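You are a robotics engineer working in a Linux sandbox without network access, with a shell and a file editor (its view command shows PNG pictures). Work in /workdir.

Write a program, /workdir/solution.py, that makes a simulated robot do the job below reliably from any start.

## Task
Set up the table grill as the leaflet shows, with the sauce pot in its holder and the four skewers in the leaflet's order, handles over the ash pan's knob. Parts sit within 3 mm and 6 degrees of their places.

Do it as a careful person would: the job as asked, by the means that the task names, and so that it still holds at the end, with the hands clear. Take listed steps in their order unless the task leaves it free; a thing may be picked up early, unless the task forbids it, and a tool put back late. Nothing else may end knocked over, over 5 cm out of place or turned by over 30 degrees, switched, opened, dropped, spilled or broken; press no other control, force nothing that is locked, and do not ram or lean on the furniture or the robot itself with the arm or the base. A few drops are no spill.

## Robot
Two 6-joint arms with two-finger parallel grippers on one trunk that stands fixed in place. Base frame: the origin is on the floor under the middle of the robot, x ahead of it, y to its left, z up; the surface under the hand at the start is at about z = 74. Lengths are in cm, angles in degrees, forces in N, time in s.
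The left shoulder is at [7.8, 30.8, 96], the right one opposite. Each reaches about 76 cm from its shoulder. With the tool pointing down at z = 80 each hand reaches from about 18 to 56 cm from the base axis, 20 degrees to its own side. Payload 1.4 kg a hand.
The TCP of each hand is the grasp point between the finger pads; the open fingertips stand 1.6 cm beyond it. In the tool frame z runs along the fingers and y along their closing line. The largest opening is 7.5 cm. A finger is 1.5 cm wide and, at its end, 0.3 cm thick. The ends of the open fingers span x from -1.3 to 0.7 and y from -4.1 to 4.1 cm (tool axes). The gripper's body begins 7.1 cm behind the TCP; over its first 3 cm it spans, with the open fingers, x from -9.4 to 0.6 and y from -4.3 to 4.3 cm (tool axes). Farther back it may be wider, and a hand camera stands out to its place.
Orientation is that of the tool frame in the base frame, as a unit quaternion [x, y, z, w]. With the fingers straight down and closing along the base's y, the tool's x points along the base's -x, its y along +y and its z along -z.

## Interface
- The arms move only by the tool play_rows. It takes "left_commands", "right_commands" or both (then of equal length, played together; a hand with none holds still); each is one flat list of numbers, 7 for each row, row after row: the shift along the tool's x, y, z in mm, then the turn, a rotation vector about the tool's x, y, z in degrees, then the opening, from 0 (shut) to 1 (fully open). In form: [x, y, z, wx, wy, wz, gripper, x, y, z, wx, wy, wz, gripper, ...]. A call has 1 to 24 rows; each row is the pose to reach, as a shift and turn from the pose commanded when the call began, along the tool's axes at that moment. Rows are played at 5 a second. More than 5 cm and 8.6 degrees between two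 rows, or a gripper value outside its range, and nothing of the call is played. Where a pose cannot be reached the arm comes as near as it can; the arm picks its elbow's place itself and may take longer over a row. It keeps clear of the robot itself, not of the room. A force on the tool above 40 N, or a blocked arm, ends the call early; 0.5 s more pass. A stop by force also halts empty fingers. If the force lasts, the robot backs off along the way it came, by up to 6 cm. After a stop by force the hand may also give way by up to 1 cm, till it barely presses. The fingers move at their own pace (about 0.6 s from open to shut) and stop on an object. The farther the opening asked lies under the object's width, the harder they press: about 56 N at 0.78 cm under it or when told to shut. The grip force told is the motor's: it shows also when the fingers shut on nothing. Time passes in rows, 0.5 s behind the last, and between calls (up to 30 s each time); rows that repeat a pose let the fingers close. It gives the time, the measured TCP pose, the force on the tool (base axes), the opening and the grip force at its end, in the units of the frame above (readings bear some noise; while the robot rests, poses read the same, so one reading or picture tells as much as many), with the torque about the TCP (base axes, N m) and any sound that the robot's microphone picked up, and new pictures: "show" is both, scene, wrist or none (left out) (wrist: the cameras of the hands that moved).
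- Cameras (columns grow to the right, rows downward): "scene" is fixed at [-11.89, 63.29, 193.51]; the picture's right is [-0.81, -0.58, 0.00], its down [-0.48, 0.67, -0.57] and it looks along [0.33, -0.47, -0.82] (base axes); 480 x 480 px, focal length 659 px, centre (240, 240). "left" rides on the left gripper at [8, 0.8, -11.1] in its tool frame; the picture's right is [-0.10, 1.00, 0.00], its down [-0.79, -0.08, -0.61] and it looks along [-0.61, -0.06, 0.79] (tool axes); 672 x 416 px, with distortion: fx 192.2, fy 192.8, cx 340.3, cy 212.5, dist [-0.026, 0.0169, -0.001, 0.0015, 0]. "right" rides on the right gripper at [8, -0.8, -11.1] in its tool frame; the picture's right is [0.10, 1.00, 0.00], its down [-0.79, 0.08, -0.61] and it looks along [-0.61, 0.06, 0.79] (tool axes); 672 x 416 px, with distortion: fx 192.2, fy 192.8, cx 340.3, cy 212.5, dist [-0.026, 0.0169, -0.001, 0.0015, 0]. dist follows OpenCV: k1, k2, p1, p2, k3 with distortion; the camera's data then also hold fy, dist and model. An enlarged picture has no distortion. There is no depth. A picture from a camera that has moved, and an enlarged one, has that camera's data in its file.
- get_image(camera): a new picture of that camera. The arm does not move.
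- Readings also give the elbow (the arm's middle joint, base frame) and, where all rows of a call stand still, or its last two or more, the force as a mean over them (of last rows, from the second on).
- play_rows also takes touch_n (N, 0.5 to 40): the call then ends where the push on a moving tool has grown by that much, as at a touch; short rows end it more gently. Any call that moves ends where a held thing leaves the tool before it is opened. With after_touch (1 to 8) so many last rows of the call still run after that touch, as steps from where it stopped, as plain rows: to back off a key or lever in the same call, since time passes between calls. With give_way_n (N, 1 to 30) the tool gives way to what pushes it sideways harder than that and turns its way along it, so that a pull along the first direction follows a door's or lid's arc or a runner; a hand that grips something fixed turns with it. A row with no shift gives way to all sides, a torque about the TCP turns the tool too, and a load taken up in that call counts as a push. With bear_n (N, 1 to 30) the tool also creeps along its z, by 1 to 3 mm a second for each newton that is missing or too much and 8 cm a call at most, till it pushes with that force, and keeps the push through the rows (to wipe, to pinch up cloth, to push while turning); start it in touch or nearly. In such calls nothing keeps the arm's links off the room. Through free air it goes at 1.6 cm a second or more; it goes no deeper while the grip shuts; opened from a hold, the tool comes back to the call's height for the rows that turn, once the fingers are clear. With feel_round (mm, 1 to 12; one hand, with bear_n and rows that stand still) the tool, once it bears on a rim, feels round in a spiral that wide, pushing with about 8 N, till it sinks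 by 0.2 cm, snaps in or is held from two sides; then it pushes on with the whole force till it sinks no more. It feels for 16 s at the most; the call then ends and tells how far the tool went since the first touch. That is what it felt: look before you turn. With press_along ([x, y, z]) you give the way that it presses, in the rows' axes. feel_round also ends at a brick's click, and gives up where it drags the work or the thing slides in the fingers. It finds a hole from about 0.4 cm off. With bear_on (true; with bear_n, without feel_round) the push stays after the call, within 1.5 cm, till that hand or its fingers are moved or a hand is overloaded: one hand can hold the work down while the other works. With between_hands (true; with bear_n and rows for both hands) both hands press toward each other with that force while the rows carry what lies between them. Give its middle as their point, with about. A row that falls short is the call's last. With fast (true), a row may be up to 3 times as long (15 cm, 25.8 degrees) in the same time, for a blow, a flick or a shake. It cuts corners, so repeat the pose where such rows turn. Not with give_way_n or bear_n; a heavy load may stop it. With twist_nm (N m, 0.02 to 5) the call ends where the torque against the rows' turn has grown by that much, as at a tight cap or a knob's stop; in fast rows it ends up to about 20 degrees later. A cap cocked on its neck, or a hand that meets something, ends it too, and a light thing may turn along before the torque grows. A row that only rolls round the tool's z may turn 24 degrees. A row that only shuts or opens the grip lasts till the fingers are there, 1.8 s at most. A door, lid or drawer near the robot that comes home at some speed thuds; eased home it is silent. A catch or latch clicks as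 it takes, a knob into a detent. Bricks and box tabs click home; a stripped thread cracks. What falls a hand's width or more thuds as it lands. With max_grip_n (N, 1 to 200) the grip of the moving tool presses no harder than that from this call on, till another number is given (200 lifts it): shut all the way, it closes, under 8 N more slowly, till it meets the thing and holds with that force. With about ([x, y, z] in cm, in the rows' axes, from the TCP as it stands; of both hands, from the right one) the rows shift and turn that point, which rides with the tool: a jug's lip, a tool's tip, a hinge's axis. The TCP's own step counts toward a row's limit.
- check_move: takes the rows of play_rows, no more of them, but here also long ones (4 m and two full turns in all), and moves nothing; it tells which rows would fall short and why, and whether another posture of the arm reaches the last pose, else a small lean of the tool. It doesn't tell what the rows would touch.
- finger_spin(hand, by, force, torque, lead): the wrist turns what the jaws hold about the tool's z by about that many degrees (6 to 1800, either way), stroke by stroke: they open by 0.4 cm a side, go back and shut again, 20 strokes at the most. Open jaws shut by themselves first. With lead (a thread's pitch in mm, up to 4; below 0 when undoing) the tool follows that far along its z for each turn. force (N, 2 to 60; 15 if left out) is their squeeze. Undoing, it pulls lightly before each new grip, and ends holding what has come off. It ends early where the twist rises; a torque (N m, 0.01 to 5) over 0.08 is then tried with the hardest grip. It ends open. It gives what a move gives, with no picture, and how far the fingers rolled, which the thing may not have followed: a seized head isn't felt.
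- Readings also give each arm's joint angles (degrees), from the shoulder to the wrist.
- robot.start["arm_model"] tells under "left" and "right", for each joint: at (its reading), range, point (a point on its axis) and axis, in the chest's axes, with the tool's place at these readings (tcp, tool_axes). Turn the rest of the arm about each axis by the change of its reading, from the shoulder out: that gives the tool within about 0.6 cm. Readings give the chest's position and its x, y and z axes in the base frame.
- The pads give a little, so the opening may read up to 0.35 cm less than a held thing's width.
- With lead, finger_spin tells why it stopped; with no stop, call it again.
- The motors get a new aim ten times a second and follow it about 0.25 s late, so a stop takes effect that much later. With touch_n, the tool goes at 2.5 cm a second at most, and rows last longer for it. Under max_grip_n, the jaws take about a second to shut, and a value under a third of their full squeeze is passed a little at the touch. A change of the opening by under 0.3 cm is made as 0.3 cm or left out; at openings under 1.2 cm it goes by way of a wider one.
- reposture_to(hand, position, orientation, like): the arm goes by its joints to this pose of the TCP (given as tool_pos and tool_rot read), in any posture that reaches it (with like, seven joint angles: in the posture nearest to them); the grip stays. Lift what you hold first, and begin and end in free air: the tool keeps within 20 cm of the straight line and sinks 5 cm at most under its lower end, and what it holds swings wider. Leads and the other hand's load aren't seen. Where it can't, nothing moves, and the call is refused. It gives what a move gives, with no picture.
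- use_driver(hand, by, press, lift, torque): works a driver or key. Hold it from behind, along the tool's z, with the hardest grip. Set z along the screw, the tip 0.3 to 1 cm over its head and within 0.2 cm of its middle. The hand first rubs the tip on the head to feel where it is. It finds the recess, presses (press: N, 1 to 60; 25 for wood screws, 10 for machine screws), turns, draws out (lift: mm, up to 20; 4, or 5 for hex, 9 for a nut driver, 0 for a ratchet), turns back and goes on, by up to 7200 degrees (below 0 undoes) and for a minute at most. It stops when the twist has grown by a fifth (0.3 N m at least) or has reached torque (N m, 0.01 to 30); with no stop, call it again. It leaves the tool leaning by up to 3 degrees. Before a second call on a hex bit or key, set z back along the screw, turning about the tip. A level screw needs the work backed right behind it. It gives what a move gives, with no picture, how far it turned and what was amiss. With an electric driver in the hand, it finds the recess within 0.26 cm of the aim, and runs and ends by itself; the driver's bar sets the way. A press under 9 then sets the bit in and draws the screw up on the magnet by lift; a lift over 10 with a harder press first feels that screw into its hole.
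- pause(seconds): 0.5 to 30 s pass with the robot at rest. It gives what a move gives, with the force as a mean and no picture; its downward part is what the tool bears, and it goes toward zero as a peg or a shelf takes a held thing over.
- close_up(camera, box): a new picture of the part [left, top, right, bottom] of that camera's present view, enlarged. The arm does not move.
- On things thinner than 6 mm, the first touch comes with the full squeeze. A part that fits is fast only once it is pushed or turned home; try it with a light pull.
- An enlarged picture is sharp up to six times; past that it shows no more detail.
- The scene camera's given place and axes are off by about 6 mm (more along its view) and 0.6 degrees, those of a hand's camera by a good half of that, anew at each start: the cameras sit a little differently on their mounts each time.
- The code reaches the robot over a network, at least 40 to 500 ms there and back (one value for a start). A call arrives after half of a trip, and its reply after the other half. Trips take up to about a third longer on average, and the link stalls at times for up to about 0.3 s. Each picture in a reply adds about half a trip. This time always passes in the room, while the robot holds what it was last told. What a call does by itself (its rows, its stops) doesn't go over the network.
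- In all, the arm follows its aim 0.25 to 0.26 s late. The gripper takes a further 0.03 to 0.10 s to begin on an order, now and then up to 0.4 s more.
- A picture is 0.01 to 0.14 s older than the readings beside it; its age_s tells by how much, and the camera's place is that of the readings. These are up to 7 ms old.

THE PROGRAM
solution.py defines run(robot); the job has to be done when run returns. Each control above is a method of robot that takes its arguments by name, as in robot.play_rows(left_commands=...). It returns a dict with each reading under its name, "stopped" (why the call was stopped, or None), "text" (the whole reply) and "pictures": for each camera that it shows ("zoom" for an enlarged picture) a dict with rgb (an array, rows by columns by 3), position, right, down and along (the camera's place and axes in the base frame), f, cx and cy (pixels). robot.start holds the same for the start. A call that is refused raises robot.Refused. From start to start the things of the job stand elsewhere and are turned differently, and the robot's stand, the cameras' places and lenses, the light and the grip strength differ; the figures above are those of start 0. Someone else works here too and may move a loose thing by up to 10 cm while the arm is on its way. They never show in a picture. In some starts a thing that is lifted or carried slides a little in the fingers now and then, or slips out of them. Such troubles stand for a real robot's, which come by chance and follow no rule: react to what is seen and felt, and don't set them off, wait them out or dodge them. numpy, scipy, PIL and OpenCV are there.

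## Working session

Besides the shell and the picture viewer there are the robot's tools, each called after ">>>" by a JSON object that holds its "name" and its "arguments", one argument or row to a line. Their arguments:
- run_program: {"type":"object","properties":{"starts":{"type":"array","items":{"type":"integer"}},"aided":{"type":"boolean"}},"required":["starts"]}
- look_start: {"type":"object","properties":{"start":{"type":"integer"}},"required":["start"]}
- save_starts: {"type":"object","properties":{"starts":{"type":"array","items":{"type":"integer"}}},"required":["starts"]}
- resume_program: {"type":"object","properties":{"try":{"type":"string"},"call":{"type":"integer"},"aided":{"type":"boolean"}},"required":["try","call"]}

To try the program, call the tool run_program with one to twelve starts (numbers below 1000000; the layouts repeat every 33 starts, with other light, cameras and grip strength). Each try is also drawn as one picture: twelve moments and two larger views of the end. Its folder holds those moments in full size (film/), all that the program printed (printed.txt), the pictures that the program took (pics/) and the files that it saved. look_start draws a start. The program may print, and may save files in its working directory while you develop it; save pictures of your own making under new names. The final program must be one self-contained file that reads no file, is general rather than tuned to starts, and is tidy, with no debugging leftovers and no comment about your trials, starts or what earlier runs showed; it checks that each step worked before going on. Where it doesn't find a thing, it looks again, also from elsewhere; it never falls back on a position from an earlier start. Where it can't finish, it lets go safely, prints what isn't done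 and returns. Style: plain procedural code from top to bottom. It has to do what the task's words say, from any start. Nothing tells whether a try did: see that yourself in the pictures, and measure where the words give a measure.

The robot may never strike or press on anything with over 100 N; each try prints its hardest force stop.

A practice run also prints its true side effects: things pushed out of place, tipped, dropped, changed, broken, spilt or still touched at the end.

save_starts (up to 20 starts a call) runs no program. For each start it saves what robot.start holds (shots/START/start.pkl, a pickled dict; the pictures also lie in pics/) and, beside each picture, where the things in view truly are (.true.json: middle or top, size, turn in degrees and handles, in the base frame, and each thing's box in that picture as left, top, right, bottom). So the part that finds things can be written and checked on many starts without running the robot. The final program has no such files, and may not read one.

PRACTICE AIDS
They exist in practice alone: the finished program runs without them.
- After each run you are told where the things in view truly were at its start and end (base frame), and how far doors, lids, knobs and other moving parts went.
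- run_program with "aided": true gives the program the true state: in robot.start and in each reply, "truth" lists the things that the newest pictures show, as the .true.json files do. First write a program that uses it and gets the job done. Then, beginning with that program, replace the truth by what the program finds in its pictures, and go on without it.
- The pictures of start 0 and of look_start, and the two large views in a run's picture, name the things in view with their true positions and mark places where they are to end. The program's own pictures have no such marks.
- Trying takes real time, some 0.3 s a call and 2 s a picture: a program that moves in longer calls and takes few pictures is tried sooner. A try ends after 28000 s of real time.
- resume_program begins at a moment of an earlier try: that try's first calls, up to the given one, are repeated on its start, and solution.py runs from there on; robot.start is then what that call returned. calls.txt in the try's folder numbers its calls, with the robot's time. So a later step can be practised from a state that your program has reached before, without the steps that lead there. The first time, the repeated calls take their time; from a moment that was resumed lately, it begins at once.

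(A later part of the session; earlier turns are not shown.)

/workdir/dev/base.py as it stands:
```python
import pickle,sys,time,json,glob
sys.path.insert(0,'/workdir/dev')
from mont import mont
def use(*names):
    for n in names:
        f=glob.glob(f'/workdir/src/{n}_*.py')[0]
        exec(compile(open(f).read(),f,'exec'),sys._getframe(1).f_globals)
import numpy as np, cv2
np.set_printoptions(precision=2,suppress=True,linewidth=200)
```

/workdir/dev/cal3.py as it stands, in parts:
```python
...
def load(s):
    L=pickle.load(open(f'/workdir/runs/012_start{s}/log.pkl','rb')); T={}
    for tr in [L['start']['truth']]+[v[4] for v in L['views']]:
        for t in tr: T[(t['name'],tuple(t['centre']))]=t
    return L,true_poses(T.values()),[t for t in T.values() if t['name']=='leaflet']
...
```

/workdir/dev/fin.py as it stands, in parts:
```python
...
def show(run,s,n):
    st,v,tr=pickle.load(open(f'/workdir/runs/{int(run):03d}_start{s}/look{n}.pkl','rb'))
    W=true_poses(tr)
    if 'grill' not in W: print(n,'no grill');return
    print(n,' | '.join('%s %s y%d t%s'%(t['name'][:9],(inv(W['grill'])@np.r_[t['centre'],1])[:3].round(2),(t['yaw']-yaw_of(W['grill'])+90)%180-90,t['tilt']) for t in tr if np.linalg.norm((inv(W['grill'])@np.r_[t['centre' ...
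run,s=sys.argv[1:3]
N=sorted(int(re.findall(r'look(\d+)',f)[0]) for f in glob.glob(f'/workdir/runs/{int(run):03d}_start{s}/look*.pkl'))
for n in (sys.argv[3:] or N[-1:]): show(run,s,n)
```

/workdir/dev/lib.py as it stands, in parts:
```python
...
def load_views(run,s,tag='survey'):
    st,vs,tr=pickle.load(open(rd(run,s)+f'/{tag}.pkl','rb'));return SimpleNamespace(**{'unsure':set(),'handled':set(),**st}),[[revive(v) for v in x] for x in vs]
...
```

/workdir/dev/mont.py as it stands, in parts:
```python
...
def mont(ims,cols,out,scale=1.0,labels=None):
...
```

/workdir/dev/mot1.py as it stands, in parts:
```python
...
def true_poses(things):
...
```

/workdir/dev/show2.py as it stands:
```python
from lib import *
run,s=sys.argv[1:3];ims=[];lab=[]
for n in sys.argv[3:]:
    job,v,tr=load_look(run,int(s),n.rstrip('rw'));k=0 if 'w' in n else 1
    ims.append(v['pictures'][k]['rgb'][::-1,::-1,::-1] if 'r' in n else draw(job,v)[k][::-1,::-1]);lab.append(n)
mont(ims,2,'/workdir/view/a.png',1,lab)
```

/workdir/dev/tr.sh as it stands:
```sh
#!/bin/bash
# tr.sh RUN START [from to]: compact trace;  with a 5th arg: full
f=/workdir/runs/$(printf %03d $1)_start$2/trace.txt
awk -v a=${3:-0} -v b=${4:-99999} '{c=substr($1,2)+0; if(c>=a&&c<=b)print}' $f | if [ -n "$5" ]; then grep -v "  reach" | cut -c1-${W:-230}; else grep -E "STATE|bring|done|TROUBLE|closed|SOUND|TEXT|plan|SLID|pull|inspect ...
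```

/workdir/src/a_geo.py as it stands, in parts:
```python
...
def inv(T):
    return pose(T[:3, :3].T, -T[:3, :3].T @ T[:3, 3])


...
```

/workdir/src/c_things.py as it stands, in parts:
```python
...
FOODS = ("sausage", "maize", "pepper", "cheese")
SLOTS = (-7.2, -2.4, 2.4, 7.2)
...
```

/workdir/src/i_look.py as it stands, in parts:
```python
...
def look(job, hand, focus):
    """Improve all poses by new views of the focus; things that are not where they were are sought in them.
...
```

>>> {"name": "run_program", "arguments": {
  "starts": [2,28,6,8,16,21,22,27,29,31],
  "aided": true
}}

```text
start 2: the program ran to its end; ended at 1238 s after 527 calls; force stops 0; side effects: none; picture: runs/027_start2/film.png
truly, at the start (base frame, cm): table grill middle [53.3, -22.7, 78.6], turned 4.0 degrees; ash pan middle [44.7, 9.1, 75.4], turned -75.0 degrees; fire grate middle [70.0, 7.5, 75.6], turned -160.0 degrees; notched rail middle [48.7, 28.9, 77.4], turned -8.0 degrees; notched rail middle [48.0, 24.5, 77.4], turned -8.0 degrees; sausage skewer middle [46.5, -60.6, 77.3], turned -98.0 degrees; maize skewer middle [47.8, -51.1, 77.3], turned -98.0 degrees; pepper skewer middle [45.8, -65.3, 77.3], turned -98.0 degrees; cheese skewer middle [47.1, -55.8, 77.3], turned -98.0 degrees; sauce pot middle [52.3, -38.8, 76.2], turned -128.0 degrees; rail stand middle [48.3, 26.7, 75.0], turned -98.0 degrees; skewer rest middle [50.2, -58.7, 76.3], turned -98.0 degrees
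truly, at the end (base frame, cm): table grill middle [46.3, -17.2, 78.6], turned -75.0 degrees; ash pan middle [43.4, -14.6, 76.8], turned -75.0 degrees; fire grate middle [45.4, -14.2, 80.2], turned 105.0 degrees; notched rail middle [50.4, -13.0, 84.0], turned -75.0 degrees; notched rail middle [40.7, -15.6, 84.0], turned -75.0 degrees; sausage skewer middle [40.3, -8.2, 85.7], turned -75.0 degrees; maize skewer middle [41.6, -12.7, 85.7], turned -75.0 degrees; pepper skewer middle [42.7, -17.5, 85.7], turned -76.0 degrees; cheese skewer middle [44.0, -22.1, 85.7], turned -75.0 degrees; sauce pot middle [49.5, -29.7, 81.2], turned -114.0 degrees; rail stand middle [47.4, 26.7, 75.0], turned -98.0 degrees; skewer rest middle [50.2, -58.7, 76.3], turned -98.0 degrees
Setback: the maize is not seen where it was
The grill is set up.

start 28: the program ran to its end; ended at 2115 s after 940 calls; force stops 0; side effects: none; picture: runs/027_start28/film.png
truly, at the start (base frame, cm): table grill middle [46.1, -14.0, 78.6], turned -87.0 degrees; ash pan middle [40.5, 17.5, 75.4], turned -100.0 degrees; fire grate middle [65.2, 11.1, 75.6], turned -96.0 degrees; notched rail middle [52.3, 36.5, 77.4], turned 2.0 degrees; notched rail middle [52.5, 32.1, 77.4], turned 2.0 degrees; sausage skewer middle [36.7, -47.5, 77.3], turned -104.0 degrees; maize skewer middle [57.0, -20.1, 75.4], turned 179.0 degrees; pepper skewer middle [35.6, -52.2, 77.3], turned -104.0 degrees; cheese skewer middle [37.9, -42.8, 77.3], turned -104.0 degrees; sauce pot middle [30.5, -14.5, 76.2], turned -116.0 degrees; rail stand middle [52.4, 34.3, 75.0], turned -88.0 degrees; skewer rest middle [40.7, -46.0, 76.3], turned -104.0 degrees
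truly, at the end (base frame, cm): table grill middle [36.2, 1.1, 78.6], turned -152.0 degrees; ash pan middle [38.1, 4.5, 76.8], turned -152.0 degrees; fire grate middle [39.0, 2.5, 80.2], turned 28.0 degrees; notched rail middle [41.2, -2.0, 84.0], turned 28.0 degrees; notched rail middle [36.7, 6.7, 84.0], turned 28.0 degrees; sausage skewer middle [49.2, -36.9, 77.0], turned 88.0 degrees; maize skewer middle [45.2, -46.4, 77.3], turned 83.0 degrees; pepper skewer middle [37.8, -50.4, 77.3], turned -97.0 degrees; cheese skewer middle [38.9, -40.9, 77.3], turned -96.0 degrees; sauce pot middle [24.8, -5.0, 81.2], turned -78.0 degrees; skewer rest middle [42.1, -43.5, 76.3], turned -96.0 degrees; rail stand middle [51.8, 34.2, 75.0], turned -87.0 degrees
Setback: the left arm was stopped: stopped in row 11 (left hand): the held thing left the tool; the commanded pose is now the measured one
Setback: the maize does not go into its place
Setback: the sausage does not go into its place
Setback: there is no room to set the sausage down
Setback: there is no room to set the sausage down
Setback: there is no room to set the sausage down
Setback: there is no room to set the sausage down
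Setback: there is no room to set the sausage down
Setback: there is no room to set the sausage down
Setback: there is no room to set the sausage down
Setback: there is no room to set the sausage down
Setback: there is no room to set the sausage down
Setback: there is no room to set the sausage down
Setback: there is no room to set the sausage down
Setback: there is no room to set the sausage down
Setback: there is no room to set the sausage down
Setback: there is no room to set the sausage down
Setback: there is no room to set the sausage down
Setback: there is no room to set the sausage down
Setback: there is no room to set the sausage down
Setback: there is no room to set the sausage down
Setback: there is no room to set the sausage down
Setback: the right arm was stopped: stopped in row 9 (right hand): the force on the tool changed by as much as was asked; the commanded pose now lies on the row's line, as far along as the tool got
Not in place: first rail, sausage, maize, pepper, cheese

start 6: the program ran to its end; ended at 1470 s after 658 calls; force stops 0; side effects: none; picture: runs/027_start6/film.png
truly, at the start (base frame, cm): table grill middle [47.8, -9.2, 78.6], turned 2.0 degrees; ash pan middle [34.6, 7.9, 75.4], turned -90.0 degrees; fire grate middle [61.6, 14.5, 75.6], turned 54.0 degrees; notched rail middle [41.9, 39.7, 77.4], turned 2.0 degrees; notched rail middle [42.1, 35.3, 77.4], turned 2.0 degrees; sausage skewer middle [36.3, -49.1, 77.3], turned -80.0 degrees; maize skewer middle [34.6, -39.6, 77.3], turned -80.0 degrees; pepper skewer middle [37.1, -53.8, 77.3], turned -80.0 degrees; cheese skewer middle [35.4, -44.4, 77.3], turned -80.0 degrees; sauce pot middle [38.7, -28.8, 76.2], turned -17.0 degrees; rail stand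 middle [42.0, 37.5, 75.0], turned -88.0 degrees; skewer rest middle [39.3, -46.1, 76.3], turned -80.0 degrees
truly, at the end (base frame, cm): table grill middle [46.9, -4.4, 78.6], turned -59.0 degrees; ash pan middle [43.4, -2.9, 76.8], turned -59.0 degrees; fire grate middle [45.4, -1.8, 80.2], turned 121.0 degrees; notched rail middle [49.6, 0.9, 84.0], turned -59.0 degrees; notched rail middle [41.1, -4.3, 84.0], turned -59.0 degrees; sausage skewer middle [38.7, 2.7, 85.7], turned -59.0 degrees; maize skewer middle [41.1, -1.4, 85.7], turned -58.0 degrees; pepper skewer middle [43.8, -5.5, 85.7], turned -59.0 degrees; cheese skewer middle [46.0, -9.7, 85.7], turned -59.0 degrees; sauce pot middle [53.5, -15.5, 81.2], turned 1.0 degrees; rail stand middle [41.6, 37.5, 75.0], turned -88.0 degrees; skewer rest middle [39.2, -46.1, 76.3], turned -80.0 degrees
The grill is set up.

start 8: the program ran to its end; ended at 1152 s after 518 calls; force stops 0; side effects: none; picture: runs/027_start8/film.png
truly, at the start (base frame, cm): table grill middle [42.5, -9.1, 78.6], turned 175.0 degrees; ash pan middle [33.9, 11.8, 75.4], turned -177.0 degrees; fire grate middle [57.6, 15.4, 75.6], turned -157.0 degrees; notched rail middle [50.5, 36.4, 77.4], turned 10.0 degrees; notched rail middle [51.3, 32.1, 77.4], turned 10.0 degrees; sausage skewer middle [45.3, -47.1, 77.3], turned -102.0 degrees; maize skewer middle [47.3, -37.7, 77.3], turned -102.0 degrees; pepper skewer middle [44.3, -51.8, 77.3], turned -102.0 degrees; cheese skewer middle [46.3, -42.4, 77.3], turned -102.0 degrees; sauce pot middle [38.6, -28.0, 76.2], turned 153.0 degrees; rail stand middle [50.9, 34.3, 75.0], turned -80.0 degrees; skewer rest middle [49.2, -45.5, 76.3], turned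 -102.0 degrees; leaflet middle [70.7, -34.0, 87.3], turned -91.0 degrees
truly, at the end (base frame, cm): table grill middle [46.9, -12.1, 78.6], turned -66.0 degrees; ash pan middle [43.7, -10.2, 76.8], turned -66.0 degrees; fire grate middle [45.6, -9.3, 80.2], turned 114.0 degrees; notched rail middle [50.2, -7.3, 84.0], turned -66.0 degrees; notched rail middle [41.1, -11.3, 84.0], turned -66.0 degrees; sausage skewer middle [39.7, -4.0, 85.8], turned -66.0 degrees; maize skewer middle [41.5, -8.5, 85.8], turned -66.0 degrees; pepper skewer middle [43.4, -12.9, 85.8], turned -66.0 degrees; cheese skewer middle [45.4, -17.2, 85.8], turned -66.0 degrees; sauce pot middle [52.1, -23.8, 81.2], turned 135.0 degrees; rail stand middle [49.9, 34.1, 75.0], turned -80.0 degrees; skewer rest middle [49.2, -45.5, 76.3], turned -102.0 degrees
The grill is set up.

start 16: the program ran to its end; ended at 1486 s after 688 calls; force stops 0; side effects: none; picture: runs/027_start16/film.png
truly, at the start (base frame, cm): table grill middle [48.4, -13.4, 78.6], turned -62.0 degrees; ash pan middle [37.6, 13.5, 75.4], turned 1.0 degrees; fire grate middle [58.5, 16.8, 75.6], turned -94.0 degrees; notched rail middle [41.4, 36.3, 77.4], turned 0.0 degrees; notched rail middle [41.4, 31.9, 77.4], turned 0.0 degrees; sausage skewer middle [36.8, -46.0, 77.3], turned -99.0 degrees; maize skewer middle [38.3, -36.5, 77.3], turned -99.0 degrees; pepper skewer middle [36.1, -50.7, 77.3], turned -99.0 degrees; cheese skewer middle [37.5, -41.2, 77.3], turned -99.0 degrees; sauce pot middle [30.0, -9.4, 76.2], turned 118.0 degrees; rail stand middle [41.4, 34.1, 75.0], turned -90.0 degrees; skewer rest middle [40.6, -44.1, 76.3], turned -99.0 degrees
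truly, at the end (base frame, cm): table grill middle [48.4, -13.4, 78.6], turned -62.0 degrees; ash pan middle [45.1, -11.8, 76.8], turned -62.0 degrees; fire grate middle [47.0, -10.7, 80.2], turned -62.0 degrees; notched rail middle [51.2, -8.4, 84.0], turned -62.0 degrees; notched rail middle [42.3, -13.1, 84.0], turned -62.0 degrees; sausage skewer middle [40.5, -6.0, 85.8], turned -62.0 degrees; maize skewer middle [42.7, -10.2, 85.8], turned -62.0 degrees; pepper skewer middle [45.0, -14.4, 85.8], turned -62.0 degrees; cheese skewer middle [47.2, -18.7, 85.8], turned -62.0 degrees; sauce pot middle [54.6, -24.8, 81.2], turned 1.0 degrees; skewer rest middle [40.6, -44.1, 76.3], turned -99.0 degrees; rail stand middle [41.0, 34.1, 75.0], turned -90.0 degrees
Setback: the pot is not seen where it was
Setback: the first rail does not go into its place
The grill is set up.

start 21: the program ran to its end; ended at 1308 s after 626 calls; force stops 0; side effects: none; picture: runs/027_start21/film.png
truly, at the start (base frame, cm): table grill middle [46.8, -17.1, 78.6], turned -106.0 degrees; ash pan middle [47.7, 9.8, 75.4], turned -90.0 degrees; fire grate middle [67.1, 1.9, 75.6], turned 103.0 degrees; notched rail middle [49.0, 29.9, 77.4], turned 20.0 degrees; notched rail middle [50.5, 25.8, 77.4], turned 20.0 degrees; sausage skewer middle [47.3, -51.8, 77.3], turned -85.0 degrees; maize skewer middle [46.5, -42.2, 77.3], turned -85.0 degrees; pepper skewer middle [47.8, -56.6, 77.3], turned -85.0 degrees; cheese skewer middle [46.9, -47.0, 77.3], turned -85.0 degrees; sauce pot middle [51.6, -67.7, 76.2], turned 150.0 degrees; rail stand middle [49.8, 27.9, 75.0], turned -70.0 degrees; skewer rest middle [50.6, -49.1, 76.3], turned -85.0 degrees
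truly, at the end (base frame, cm): table grill middle [45.3, -16.8, 78.6], turned -66.0 degrees; ash pan middle [42.0, -14.8, 76.8], turned -66.0 degrees; fire grate middle [44.0, -14.0, 80.2], turned -66.0 degrees; notched rail middle [48.6, -12.0, 84.0], turned -66.0 degrees; notched rail middle [39.5, -16.1, 84.0], turned -66.0 degrees; sausage skewer middle [38.1, -8.8, 85.7], turned -66.0 degrees; maize skewer middle [39.9, -13.3, 85.7], turned -67.0 degrees; pepper skewer middle [41.8, -17.6, 85.7], turned -67.0 degrees; cheese skewer middle [43.8, -22.0, 85.7], turned 113.0 degrees; sauce pot middle [50.6, -28.6, 81.2], turned -109.0 degrees; skewer rest middle [50.5, -49.0, 76.3], turned -85.0 degrees; rail stand middle [49.0, 27.8, 75.0], turned -70.0 degrees
Setback: the ash pan is not seen where it was
Setback: the right arm was stopped: stopped in row 24 (right hand): the held thing left the tool; the commanded pose is now the measured one
The grill is set up.

start 22: the program ran to its end; ended at 806 s after 371 calls; force stops 0; side effects: none; picture: runs/027_start22/film.png
truly, at the start (base frame, cm): table grill middle [51.3, -23.9, 78.6], turned 167.0 degrees; ash pan middle [40.9, 1.0, 75.4], turned 30.0 degrees; fire grate middle [67.5, -3.9, 75.6], turned 2.0 degrees; notched rail middle [48.0, 20.0, 77.4], turned 0.0 degrees; notched rail middle [48.0, 15.6, 77.4], turned 0.0 degrees; sausage skewer middle [45.5, -60.7, 77.3], turned -90.0 degrees; maize skewer middle [45.5, -51.1, 77.3], turned -90.0 degrees; pepper skewer middle [45.5, -65.5, 77.3], turned -90.0 degrees; cheese skewer middle [45.5, -55.9, 77.3], turned -90.0 degrees; sauce pot middle [55.3, -38.7, 76.2], turned 144.0 degrees; rail stand middle [48.0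, 17.8, 75.0], turned -90.0 degrees; skewer rest middle [49.0, -58.3, 76.3], turned -90.0 degrees
truly, at the end (base frame, cm): table grill middle [51.3, -23.9, 78.6], turned 167.0 degrees; ash pan middle [40.9, 1.0, 75.4], turned 30.0 degrees; fire grate middle [67.5, -3.9, 75.6], turned 2.0 degrees; notched rail middle [48.0, 20.0, 77.4], turned 0.0 degrees; notched rail middle [48.0, 15.6, 77.4], turned 0.0 degrees; sausage skewer middle [45.5, -60.7, 77.3], turned -90.0 degrees; maize skewer middle [45.5, -51.1, 77.3], turned -90.0 degrees; pepper skewer middle [45.5, -65.5, 77.3], turned -90.0 degrees; cheese skewer middle [45.5, -55.9, 77.3], turned -90.0 degrees; sauce pot middle [55.3, -38.7, 76.2], turned 144.0 degrees; skewer rest middle [49.0, -58.3, 76.3], turned -90.0 degrees; rail stand middle [48.0, 17.8, 75.0], turned -90.0 degrees
Setback: the leaflet cannot be read
Setback: the leaflet cannot be read
Setback: the leaflet cannot be read
Setback: the leaflet cannot be read
Setback: the leaflet cannot be read
Setback: the leaflet cannot be read
Setback: the leaflet cannot be read
Setback: the leaflet cannot be read
Setback: the leaflet cannot be read
Setback: the leaflet cannot be read
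Setback: the leaflet cannot be read
Setback: the leaflet cannot be read
Not in place: ash pan, grate, first rail, second rail, pot, sausage, maize, pepper, cheese

start 27: the program ran to its end; ended at 1922 s after 866 calls; force stops 0; side effects: none; picture: runs/027_start27/film.png
truly, at the start (base frame, cm): table grill middle [47.0, -12.5, 78.6], turned -161.0 degrees; ash pan middle [36.6, 10.4, 75.4], turned 82.0 degrees; fire grate middle [53.5, 11.0, 75.6], turned -90.0 degrees; notched rail middle [41.9, 32.7, 77.4], turned 18.0 degrees; notched rail middle [43.2, 28.5, 77.4], turned 18.0 degrees; sausage skewer middle [36.1, -53.1, 77.3], turned -79.0 degrees; maize skewer middle [34.3, -43.6, 77.3], turned -79.0 degrees; pepper skewer middle [37.1, -57.8, 77.3], turned -79.0 degrees; cheese skewer middle [35.2, -48.4, 77.3], turned -79.0 degrees; sauce pot middle [51.6, -32.3, 76.2], turned -96.0 degrees; rail stand middle [42.6, 30.6, 75.0], turned -72.0 degrees; skewer rest middle [39.1, -50.0, 76.3], turned -79.0 degrees
truly, at the end (base frame, cm): table grill middle [43.6, -17.5, 78.6], turned -40.0 degrees; ash pan middle [39.8, -17.1, 76.8], turned -40.0 degrees; fire grate middle [44.6, 3.3, 75.6], turned 140.0 degrees; notched rail middle [41.9, 32.7, 77.4], turned 18.0 degrees; notched rail middle [43.2, 28.5, 77.4], turned 18.0 degrees; sausage skewer middle [36.1, -53.1, 77.3], turned -79.0 degrees; maize skewer middle [34.3, -43.6, 77.3], turned -79.0 degrees; pepper skewer middle [37.1, -57.8, 77.3], turned -79.0 degrees; cheese skewer middle [35.2, -48.4, 77.3], turned -79.0 degrees; sauce pot middle [52.9, -39.0, 76.2], turned 162.0 degrees; skewer rest middle [39.1, -50.0, 76.3], turned -79.0 degrees; rail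 stand middle [42.6, 30.6, 75.0], turned -72.0 degrees
Setback: the grate does not go into its place
Setback: the grate does not go into its place
Setback: the fingers do not get round the grate
Setback: the grate does not go into its place
Setback: the grate does not go into its place
Setback: the grate does not go into its place
Setback: the grate does not go into its place
Setback: the grate does not go into its place
Setback: the grate does not go into its place
Setback: the fingers do not get round the grate
Setback: the fingers do not get round the grate
Setback: the grate does not go into its place
Not in place: grate, first rail, second rail, pot, sausage, maize, pepper, cheese

start 29: the program ran to its end; ended at 1534 s after 691 calls; force stops 0; side effects: none; picture: runs/027_start29/film.png
truly, at the start (base frame, cm): table grill middle [55.2, -22.2, 78.6], turned -95.0 degrees; ash pan middle [36.4, 6.7, 75.4], turned -177.0 degrees; fire grate middle [61.4, 11.5, 75.6], turned 176.0 degrees; notched rail middle [49.5, 27.0, 77.4], turned -8.0 degrees; notched rail middle [48.9, 22.7, 77.4], turned -8.0 degrees; sausage skewer middle [37.3, -57.3, 77.3], turned -92.0 degrees; maize skewer middle [40.0, -33.8, 75.8], turned 4.0 degrees; pepper skewer middle [37.1, -62.1, 77.3], turned -92.0 degrees; cheese skewer middle [37.5, -52.5, 77.3], turned -92.0 degrees; sauce pot middle [31.8, -8.1, 76.2], turned 99.0 degrees; rail stand middle [49.2, 24.9, 75.0], turned -98.0 degrees; skewer rest middle [40.8, -55.1, 76.3], turned -92.0 degrees
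truly, at the end (base frame, cm): table grill middle [49.4, -16.8, 78.6], turned -60.0 degrees; ash pan middle [46.1, -15.3, 76.8], turned -60.0 degrees; fire grate middle [47.9, -14.2, 80.2], turned 120.0 degrees; notched rail middle [52.2, -11.7, 84.0], turned -60.0 degrees; notched rail middle [43.6, -16.6, 84.0], turned -60.0 degrees; sausage skewer middle [41.4, -9.6, 85.7], turned -61.0 degrees; maize skewer middle [43.8, -13.6, 85.7], turned -61.0 degrees; pepper skewer middle [46.1, -17.8, 85.7], turned -60.0 degrees; cheese skewer middle [48.4, -22.2, 85.7], turned -61.0 degrees; sauce pot middle [55.9, -28.0, 81.2], turned 88.0 degrees; skewer rest middle [40.8, -55.1, 76.3], turned -92.0 degrees; rail stand middle [48.0, 25.0, 75.0], turned -98.0 degrees
The grill is set up.

start 31: the program ran to its end; ended at 1420 s after 607 calls; force stops 0; side effects: none; picture: runs/027_start31/film.png
truly, at the start (base frame, cm): table grill middle [54.5, -13.2, 78.6], turned -71.0 degrees; ash pan middle [44.2, 19.4, 75.4], turned -157.0 degrees; fire grate middle [71.1, 15.7, 75.6], turned -154.0 degrees; notched rail middle [51.3, 39.2, 77.4], turned 6.0 degrees; notched rail middle [51.8, 34.8, 77.4], turned 6.0 degrees; sausage skewer middle [55.3, -47.1, 77.3], turned -81.0 degrees; maize skewer middle [53.8, -37.6, 77.3], turned -81.0 degrees; pepper skewer middle [56.0, -51.8, 77.3], turned -81.0 degrees; cheese skewer middle [54.6, -42.3, 77.3], turned -81.0 degrees; sauce pot middle [35.8, -18.4, 76.2], turned -176.0 degrees; rail stand middle [51.6, 37.0, 75.0], turned -84.0 degrees; skewer rest middle [58.4, -44.2, 76.3], turned -81.0 degrees
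truly, at the end (base frame, cm): table grill middle [46.7, -14.1, 78.6], turned -72.0 degrees; ash pan middle [43.6, -11.7, 76.8], turned -72.0 degrees; fire grate middle [45.7, -11.2, 80.2], turned 108.0 degrees; notched rail middle [50.5, -9.7, 84.0], turned -72.0 degrees; notched rail middle [41.0, -12.7, 84.0], turned -72.0 degrees; sausage skewer middle [40.2, -5.5, 85.7], turned -72.0 degrees; maize skewer middle [41.8, -9.9, 85.7], turned -72.0 degrees; pepper skewer middle [43.1, -14.5, 85.7], turned -72.0 degrees; cheese skewer middle [44.5, -19.2, 85.7], turned -72.0 degrees; sauce pot middle [50.7, -26.4, 81.2], turned -59.0 degrees; rail stand middle [50.5, 36.8, 75.0], turned -84.0 degrees; skewer rest middle [58.4, -44.2, 76.3], turned -81.0 degrees
Setback: the ash pan is not seen where it was
The grill is set up.
```

```bash
cd /workdir/dev; cat > judge.py <<'E'
# judge.py RUN: worst offsets at the last look of each start
from lib import *
import glob,re
for d in sorted(glob.glob(f'/workdir/runs/{int(sys.argv[1]):03d}_*')):
    N=sorted(int(re.findall(r'look(\d+)',f)[0]) for f in glob.glob(d+'/look*.pkl'))
    if not N: print(d[-8:],'no looks'); continue
    st,v,tr=pickle.load(open(f'{d}/look{N[-1]}.pkl','rb')); W=true_poses(tr); o=[]
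    if 'grill' not in W: print(d[-8:],'no grill'); continue
    for t in tr:
        p=(inv(W['grill'])@np.r_[t['centre'],1])[:3]; n=t['name']; k=n.split()[0]
        s={'ash':(0,-2.15,2.8),'fire':(0,0,6.2),'notched':(0,5*np.sign(p[1]),10),'sauce':(16,0,7.2)}.get(k)
        if k in FOODS: s=(SLOTS[st['order'].index(k)],-3.45,11.73)
        if s is None: continue
        e=np.linalg.norm(p-s); tilt=min(t['tilt'],180-t['tilt'])
        o.append('%s %.2f%s'%(k[:4],e,' t%d'%tilt if tilt else '')+('!!' if e>0.29 or tilt>4 else ''))
    print(d[-8:],' | '.join(o),len(o))
E
./py judge.py 27; ./tr.sh 27 22 0 60 f | head -50
```

```text
_start16 ash 0.09 | fire 0.03 | notc 0.19 t4 | notc 0.26 t5!! | saus 0.09 | maiz 0.12 | pepp 0.10 | chee 0.12 | sauc 0.13 9
7_start2 ash 0.21 | fire 0.12 | notc 0.07 | notc 0.06 | saus 0.03 | maiz 0.14 | pepp 0.11 | chee 0.05 | sauc 0.15 9
_start21 ash 0.13 | fire 0.06 | notc 0.03 | notc 0.05 | saus 0.13 | maiz 0.09 | pepp 0.09 | chee 0.05 | sauc 0.04 9
_start22 no looks
_start27 ash 0.12 | fire 19.68!! | notc 44.97!! | notc 40.77!! | saus 40.52!! | maiz 28.40!! | pepp 39.18!! | chee 28.52!! | sauc 14.11!! 9
_start28 ash 0.23 | fire 0.11 | notc 0.12 | notc 0.29 t7!! | saus 45.35 t6!! | maiz 54.08!! | pepp 55.56!! | chee 44.63!! | sauc 0.04 9
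_start29 ash 0.11 | fire 0.05 | notc 0.04 | notc 0.08 | saus 0.13 | maiz 0.24 | pepp 0.17 | chee 0.12 | sauc 0.03 9
_start31 ash 0.20 | fire 0.06 | notc 0.05 | notc 0.04 | saus 0.10 | maiz 0.11 | pepp 0.13 | chee 0.22 | sauc 0.02 9
7_start6 ash 0.09 | fire 0.07 | notc 0.11 | notc 0.08 | saus 0.10 | maiz 0.12 | pepp 0.23 | chee 0.09 | sauc 0.07 9
7_start8 ash 0.01 | fire 0.06 | notc 0.03 t2 | notc 0.05 | saus 0.20 | maiz 0.08 | pepp 0.11 | chee 0.12 | sauc 0.15 9
[12 23 19] mount left [-0.29  0.12  0.03  0.   -0.   -0.  ] {'tips': (np.float64(0.5210673550408552), np.float64(4662.161920911606))}
[25 51 40] mount right [ 0.07 -0.14  0.2  -0.    0.    0.  ] {'tips': (np.float64(0.4543805283511699), np.float64(4771.51429463517))}
[25 51 52]   locate grill share 0.83 colour 0.83 length 3671 [ 55.76 -24.71  74.  ] 168
[25 51 52]   locate grill share 0.76 colour 0.80 length 3031 [ 55.86 -24.76  74.  ] -11
[25 51 52]   locate grill share 0.43 colour 0.79 length 3488 [ 55.91 -25.66  74.  ] 177
[25 51 53]   locate grill share 0.76 colour 0.80 length 3029 [ 55.78 -24.81  74.  ] -12
[25 51 65]   locate grill share 0.57 colour 0.65 length 3800 [ 57.42 -25.17  74.  ] -12
[25 51 66]   locate grill share 0.59 colour 0.70 length 4183 [ 57.18 -25.12  74.  ] 168
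[25 51 66]   locate grill share 0.88 colour 0.69 length 4180 [ 55.5  -24.66  74.  ] 167
[25 51 67]   locate grill share 0.58 colour 0.70 length 4188 [ 57.26 -25.12  74.  ] 168
[25 51 67]   register 0 0.81 [-0.    0.02 -0.06  0.3  -0.01  0.03]
[25 51 68]   register 0 0.84 [-0.01 -0.08 -0.2   0.61 -0.35 -0.03]
[25 51 81]   locate ash pan share 0.79 colour 0.71 length 7611 [43.54 -2.7  74.  ] 30
[25 51 82]   locate ash pan share 0.60 colour 0.73 length 6942 [37.18  7.93 74.  ] -149
[25 51 82]   locate ash pan share 0.39 colour 0.72 length 7047 [37.52 -1.59 74.  ] -59
[25 51 92]   locate rail stand share 0.80 colour 0.64 length 3937 [48.26 17.93 74.  ] -180
[25 51 92]   locate rail stand share 0.81 colour 0.62 length 3938 [48.24 17.93 74.  ] 0
[25 51 92]   locate rail stand share 0.63 colour 0.61 length 3852 [50.7 18.1 74. ] 180
[25 51 103]   locate skewer rest share 0.67 colour 0.37 length 6481 [ 49.91 -58.25  74.  ] 90
[25 51 104]   locate skewer rest share 0.67 colour 0.42 length 6482 [ 49.89 -58.23  74.  ] -90
[25 51 105]   locate skewer rest share 0.45 colour 0.32 length 6209 [ 49.89 -53.74  74.  ] -89
[25 51 114]   locate grate share 0.79 colour 0.77 length 6401 [68.17 -3.65 74.  ] 3
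[25 51 114]   locate grate share 0.16 colour 0.76 length 11785 [51.88 52.22 74.  ] -0
[25 51 115]   locate grate share 0.13 colour 0.74 length 11004 [53.96 52.21 74.  ] 168
[25 51 119]   locate pot share 0.90 colour 0.79 length 340 [ 56.1  -38.58  74.  ] 12
[25 51 119]   locate pot share 0.89 colour 0.79 length 341 [ 56.13 -38.62  74.  ] 0
[25 51 120]   locate pot share 0.32 colour 0.04 length 454 [59.49  1.65 74.  ] 7
[25 51 125]   locate leaflet share 0.17 colour 0.43 length 2952 [56.44 36.77 74.  ] -107
[25 51 125]   locate leaflet share 0.24 colour 0.42 length 2744 [52.24 37.01 74.  ] -58
[25 51 125]   locate leaflet share 0.24 colour 0.40 length 3033 [56.98 33.07 74.  ] -41
[25 51 126]   locate first rail share 0.79 colour 0.50 length 3304 [48.37 20.27 74.45] -180
[25 51 126]   locate first rail share 0.82 colour 0.50 length 3439 [48.35 15.82 74.46] -180
[25 51 127]   locate second rail share 0.79 colour 0.50 length 3278 [48.38 20.28 74.46] -180
[25 51 129]   locate sausage share 0.80 colour 0.65 length 1288 [ 49.79 -60.69  77.31] -89
[25 51 129]   locate sausage share 0.62 colour 0.00 length 1427 [ 49.93 -60.76  77.3 ] 91
[25 51 131]   locate maize share 0.82 colour 0.71 length 1536 [ 49.77 -51.04  77.29] -90
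[25 51 131]   locate maize share 0.66 colour 0.00 length 1532 [ 49.82 -51.04  77.29] 91
[25 51 133]   locate pepper share 0.76 colour 0.69 length 2076 [ 49.93 -65.68  77.31] -89
[25 51 133]   locate pepper share 0.64 colour 0.00 length 2176 [ 49.91 -65.62  77.31] 91
[25 51 135]   locate cheese share 0.86 colour 0.68 length 1654 [ 49.88 -55.95  77.29] -89
[25 51 135]   locate cheese share 0.68 colour 0.00 length 1713 [ 49.97 -56.03  77.29] 91
[32 88 159]   register 0 0.75 [-0.01  0.77 -0.24 -1.07 -0.61  0.32]
[32 88 161]   locate leaflet share 0.58 colour 0.71 length 178 [ 82.94 -45.72  74.  ] -80
[32 88 162]   locate leaflet share 0.82 colour 0.74 length 103 [ 84.38 -51.07  74.  ] -89
[32 88 162]   locate leaflet share 0.85 colour 0.63 length 102 [ 84.26 -49.2   74.  ] -90
[32 88 162] order (np.float64(7.9780606316322356), ('sausage', 'maize', 'pepper', 'cheese'))
[32 88 162] order (np.float64(15.660816791570177), ('maize', 'pepper', 'cheese', 'sausage'))
[37 100 172]   register 0 0.70 [ 0.42  0.04  0.24 -0.6  -0.84  0.14]
[37 100 172] order (np.float64(23.811839783562483), ('maize', 'pepper', 'cheese', 'sausage'))
[37 100 172] order (np.float64(16.074912519141296), ('maize', 'pepper', 'cheese', 'sausage'))
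```

```bash
cd /workdir/dev; ls ../runs/027_start22/pics | head -30; cat > /tmp/a.py <<'E'
from lib import *
job,(near,far)=load_views(27,22)
ims=[p['rgb'][::-1,::-1,::-1] for v in far+near for p in v['pictures']]
mont(ims,2,'/workdir/view/a.png',0.8,[str(i) for i in range(8)])
E
./py /tmp/a.py
```

```text
000_left.json
000_left.png
000_right.json
000_right.png
000_scene.json
000_scene.png
007_zoom.json
007_zoom.png
008_zoom.json
008_zoom.png
009_zoom.json
009_zoom.png
013_zoom.json
013_zoom.png
014_zoom.json
014_zoom.png
015_zoom.json
015_zoom.png
024_zoom.json
024_zoom.png
025_zoom.json
025_zoom.png
026_zoom.json
026_zoom.png
030_zoom.json
030_zoom.png
031_zoom.json
031_zoom.png
032_zoom.json
032_zoom.png
```

View /workdir/view/a.png

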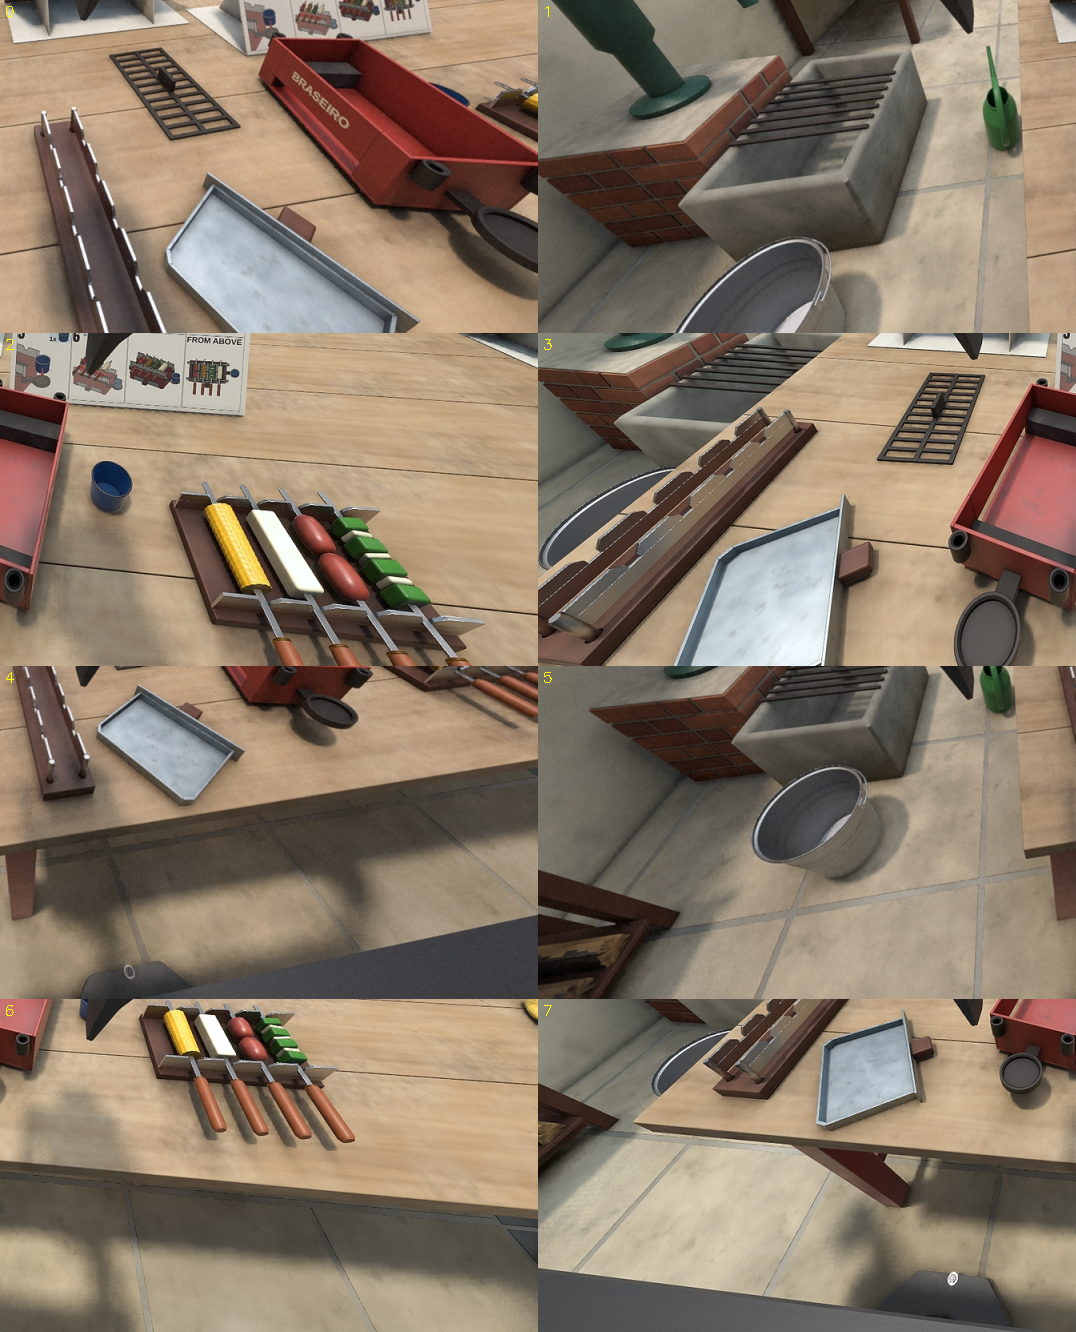

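```bash
cd /workdir/dev; for f in ../runs/02[367]_*/trace.txt; do echo -n "$(echo $f | cut -d/ -f3) "; grep "locate leaflet" $f | awk '{print $7,$11,$12,$13,$14,$15,$16,$17}' | sort -r | head -1 | tr '\n' ' '; grep " order " $f | sed 's/.*float64(\([0-9]*\.[0-9]\).*/\1/' | head -8 | tr '\n' ' '; echo; done; ./tr.sh 27 27 | grep -v STATE | cut -c1-110 | head -60
```

```text
023_start0 0.81 1290 [ 70.51 -38.75 74. ] -88 1.0 0.9 
023_start12 0.79 1039 [ 79.83 -24.29 74. ] -75 3.7 0.6 
023_start14 0.92 925 [ 86.62 -34.67 74. ] -98 0.9 0.7 
023_start2 0.89 916 [ 86.12 -40.44 74. ] -93 0.7 0.9 
023_start24 0.90 871 [ 82.78 -21.96 74. ] -83 0.6 
023_start28 0.83 1170 [ 81.85 -31.76 74. ] -108 0.9 0.7 
026_start0 0.82 1283 [ 70.54 -38.87 74. ] -89 1.0 0.9 
026_start12 0.79 1032 [ 79.82 -24.36 74. ] -75 3.6 0.7 
026_start14 0.92 909 [ 86.61 -34.85 74. ] -98 0.7 0.6 
026_start2 0.89 916 [ 86.31 -40.25 74. ] -93 0.8 0.9 
026_start24 0.90 861 [ 83.39 -21.72 74. ] -83 0.7 
026_start28 0.83 1163 [ 81.81 -31.81 74. ] -108 0.8 0.7 
027_start16 0.84 1167 [ 77.27 -31.23 74. ] -97 0.6 0.7 
027_start2 0.89 910 [ 86.28 -40.29 74. ] -93 0.7 0.9 
027_start21 0.78 1261 [ 81.42 -41.92 74. ] -73 0.7 
027_start22 0.85 102 [ 84.26 -49.2 74. ] -90 7.9 15.6 23.8 16.0 38.9 22.9 52.1 33.2 
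027_start27 0.88 958 [ 77.18 -35.43 74. ] -89 5.1 0.6 
027_start28 0.83 1152 [ 81.82 -31.79 74. ] -108 0.9 0.7 
027_start29 0.79 716 [ 78.79 -40.51 74. ] -93 0.7 0.8 
027_start31 0.88 737 [ 87.05 -31.69 74. ] -79 1.0 
027_start6 0.81 1172 [ 72.29 -40.67 74. ] -83 1.3 1.2 
027_start8 0.83 1303 [ 72.08 -34.52 74. ] -92 0.7 0.7 
[25 52 169] plan 14 [ 42.12 -15.77  74.     0.     0.   -41.07] [('pot', 'right'), ('ash pan', 'left')]
[39 117 211] closed pot 4.86 [ 0.17 -0.   -0.06  0.25 -0.08 -0.07]
[72 206 291] closed ash pan 3.55 [ 0.18 -0.08 -0.13  0.36  0.19  0.07]
[109 296 370] closed grill 0.40 [ 0.06 -0.   -0.04 -0.27 -0.05 -0.05]
[142 379 469] done ash pan None
[142 379 471] plan 1 [ 41.62 -16.02  74.     0.     0.   -40.04] []
[142 379 471] bring ash pan 0.00 right 1 True
[160 423 504] closed ash pan 3.54 [-0.03 -0.07  0.06  0.09 -0.17  0.22]
[200 497 588] done ash pan [ 0.1  -4.04  0.    0.03]
[220 535 624] done ash pan [-0.02  0.03  0.    0.42]
[220 535 624] bring grate 1.40 left 10 True
[236 577 657] closed grate 0.78 [-0.09 -0.12 -0.02 -0.02 -0.05 -0.08]
[298 707 821] TROUBLE the grate does not go into its place
[300 715 828] bring grate 2.70 left 10 True
[348 809 949] TROUBLE the grate does not go into its place
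[364 849 993] bring grate 0.00 right 1 True
[378 889 1022] TROUBLE the fingers do not get round the grate
[380 897 1027] bring grate 0.48 right 0 True
[393 924 1048] closed grate 0.78 [-0.02 -0.11  0.12 -0.02 -0.04  0.22]
[441 1015 1171] TROUBLE the grate does not go into its place
[443 1024 1179] bring grate 2.24 right 0 True
[448 1032 1193]   SLID grate [0.35 0.49 0.46 0.44] [ 0.82  0.05  0.08  0.03 -0.46 -0.21]
[489 1107 1297] TROUBLE the grate does not go into its place
[507 1157 1345] bring grate 0.99 right 9 True
[524 1203 1376] closed grate 0.78 [ 0.06  0.01 -0.09 -0.15 -0.06 -0.01]
[574 1291 1499] TROUBLE the grate does not go into its place
[576 1300 1508] bring grate 2.48 right 9 True
[614 1365 1603] TROUBLE the grate does not go into its place
[631 1407 1641] bring grate 0.58 right 8 True
[645 1438 1662] closed grate 0.78 [-0.04  0.02  0.05 -0.02  0.03 -0.07]
[688 1519 1770]   SLID grate [0.54 0.7  0.52 0.43] [-0.01 -0.05 -0.02 -0.22 -4.15  0.27]
[688 1519 1771] TROUBLE the grate does not go into its place
[690 1527 1780] bring grate 2.24 right 8 True
[707 1563 1826]   SLID grate [0.64 0.71 0.5  0.49] [-0.   -0.   -0.04 -0.07 -2.44  0.2 ]
[740 1625 1913]   SLID grate [0.54 0.69 0.49 0.45] [ 0.   -0.01 -0.02  0.03 -3.63 -0.27]
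[740 1625 1913] TROUBLE the grate does not go into its place
[760 1680 1967] bring grate 0.22 right 7 True
[773 1708 1985] TROUBLE the fingers do not get round the grate
[775 1716 1990] bring grate 0.48 right 6 True
[785 1734 2006] TROUBLE the fingers do not get round the grate
[787 1742 2011] bring grate 0.91 right 2 True
[803 1785 2037] closed grate 0.78 [ 0.05 -0.16  0.11  0.25  0.03 -0.08]
[846 1866 2135]   SLID grate [0.57 0.74 0.57 0.43] [ 0.02 -0.02 -0.02 -0.11  5.28  0.02]
[846 1866 2136] TROUBLE the grate does not go into its place
```

```bash
cd /workdir/dev; grep -v "register\|  reach" /workdir/runs/027_start27/trace.txt | awk '{c=substr($1,2)+0; if(c>=236&&c<=298)print}' | sed 's/corr.*\*grill/grill/' | cut -c1-170; python3 show2.py 27 27 37 38 39 40
```

```text
[236 577 657] closed grate 0.78 [-0.09 -0.12 -0.02 -0.02 -0.05 -0.08]
[245 596 685] look 40 lr grill 0.72/9353 *grate 0.72/21254  | grate true [-0.28 10.65 11.5 ] err [-1.8   0.02  0.17] yaw -0.1 tilt 4 est 4.3
[252 615 704] look 41 lr grill 0.72/3839 *grate 0.72/21887  | grate true [ 1.42  0.07 11.2 ] err [-1.76  0.03  0.08] yaw 0.1 tilt 0 est 0.1
[252 615 704] home grill grate 5.60 [0.35 0.5 ]
[257 624 714] look 42 lr grill 0.68/4500 *grate 0.71/21773  | grate true [ 1.69 -0.09 11.8 ] err [-1.81  0.03  0.03] yaw -0.0 tilt 0 est 0.1
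[257 624 714] home grill grate 5.60 [0.13 0.08]
[262 634 728] look 43 lr grill 0.78/6854 *grate 0.71/21202  | grate true [ 2.46 -0.23 10.5 ] err [-1.76  0.07 -0.06] yaw -0.0 tilt 2 est 2.2
[262 634 728] home grill grate 3.60 [0.74 1.02]
[268 648 745] look 44 lr grill 0.75/3916 *grate 0.72/21664  | grate true [ 1.49 -0.01 11.4 ] err [-1.81  0.02  0.06] yaw 0.0 tilt 0 est 0.4
[268 648 745] home grill grate 5.60 [0.31 0.39]
[272 654 753] look 45 lr grill 0.75/4113 *grate 0.72/21687  | grate true [ 1.63 -0.02 11.7 ] err [-1.77 -0.05  0.08] yaw -0.1 tilt 0 est 0.2
[272 654 753] home grill grate 5.60 [0.15 0.04]
[276 660 762] look 46 lr grill 0.82/6723 *grate 0.72/21328  | grate true [ 2.4  -0.16 10.5 ] err [-1.77  0.03  0.06] yaw -0.1 tilt 2 est 1.8
[276 660 762] home grill grate 3.60 [0.66 1.07]
[280 666 771] look 47 lr grill 0.76/4033 *grate 0.71/21641  | grate true [ 1.63 -0.02 11.5 ] err [-1.81  0.01  0.11] yaw -0.0 tilt 1 est 0.5
[280 666 771] home grill grate 5.60 [0.17 0.24]
[286 680 789] look 48 lr grill 0.80/6830 *grate 0.73/21193  | grate true [ 2.47 -0.09 10.5 ] err [-1.79  0.04 -0.04] yaw 0.1 tilt 2 est 1.9
[286 680 789] home grill grate 3.60 [0.72 1.01]
[292 693 803] look 49 lr grill 0.75/4165 *grate 0.73/21368  | grate true [ 1.63 -0.02 11.6 ] err [-1.78  0.04  0.08] yaw 0.1 tilt 0 est 0.3
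[292 693 803] home grill grate 5.60 [0.14 0.14]
[298 707 821] look 50 lr grill 0.81/6888 *grate 0.73/20660  | grate true [ 2.4  -0.16 10.4 ] err [-1.81  0.06 -0.03] yaw 0.0 tilt 3 est 2.4
[298 707 821] home grill grate 3.60 [0.62 0.99]
[298 707 821] TROUBLE the grate does not go into its place
```

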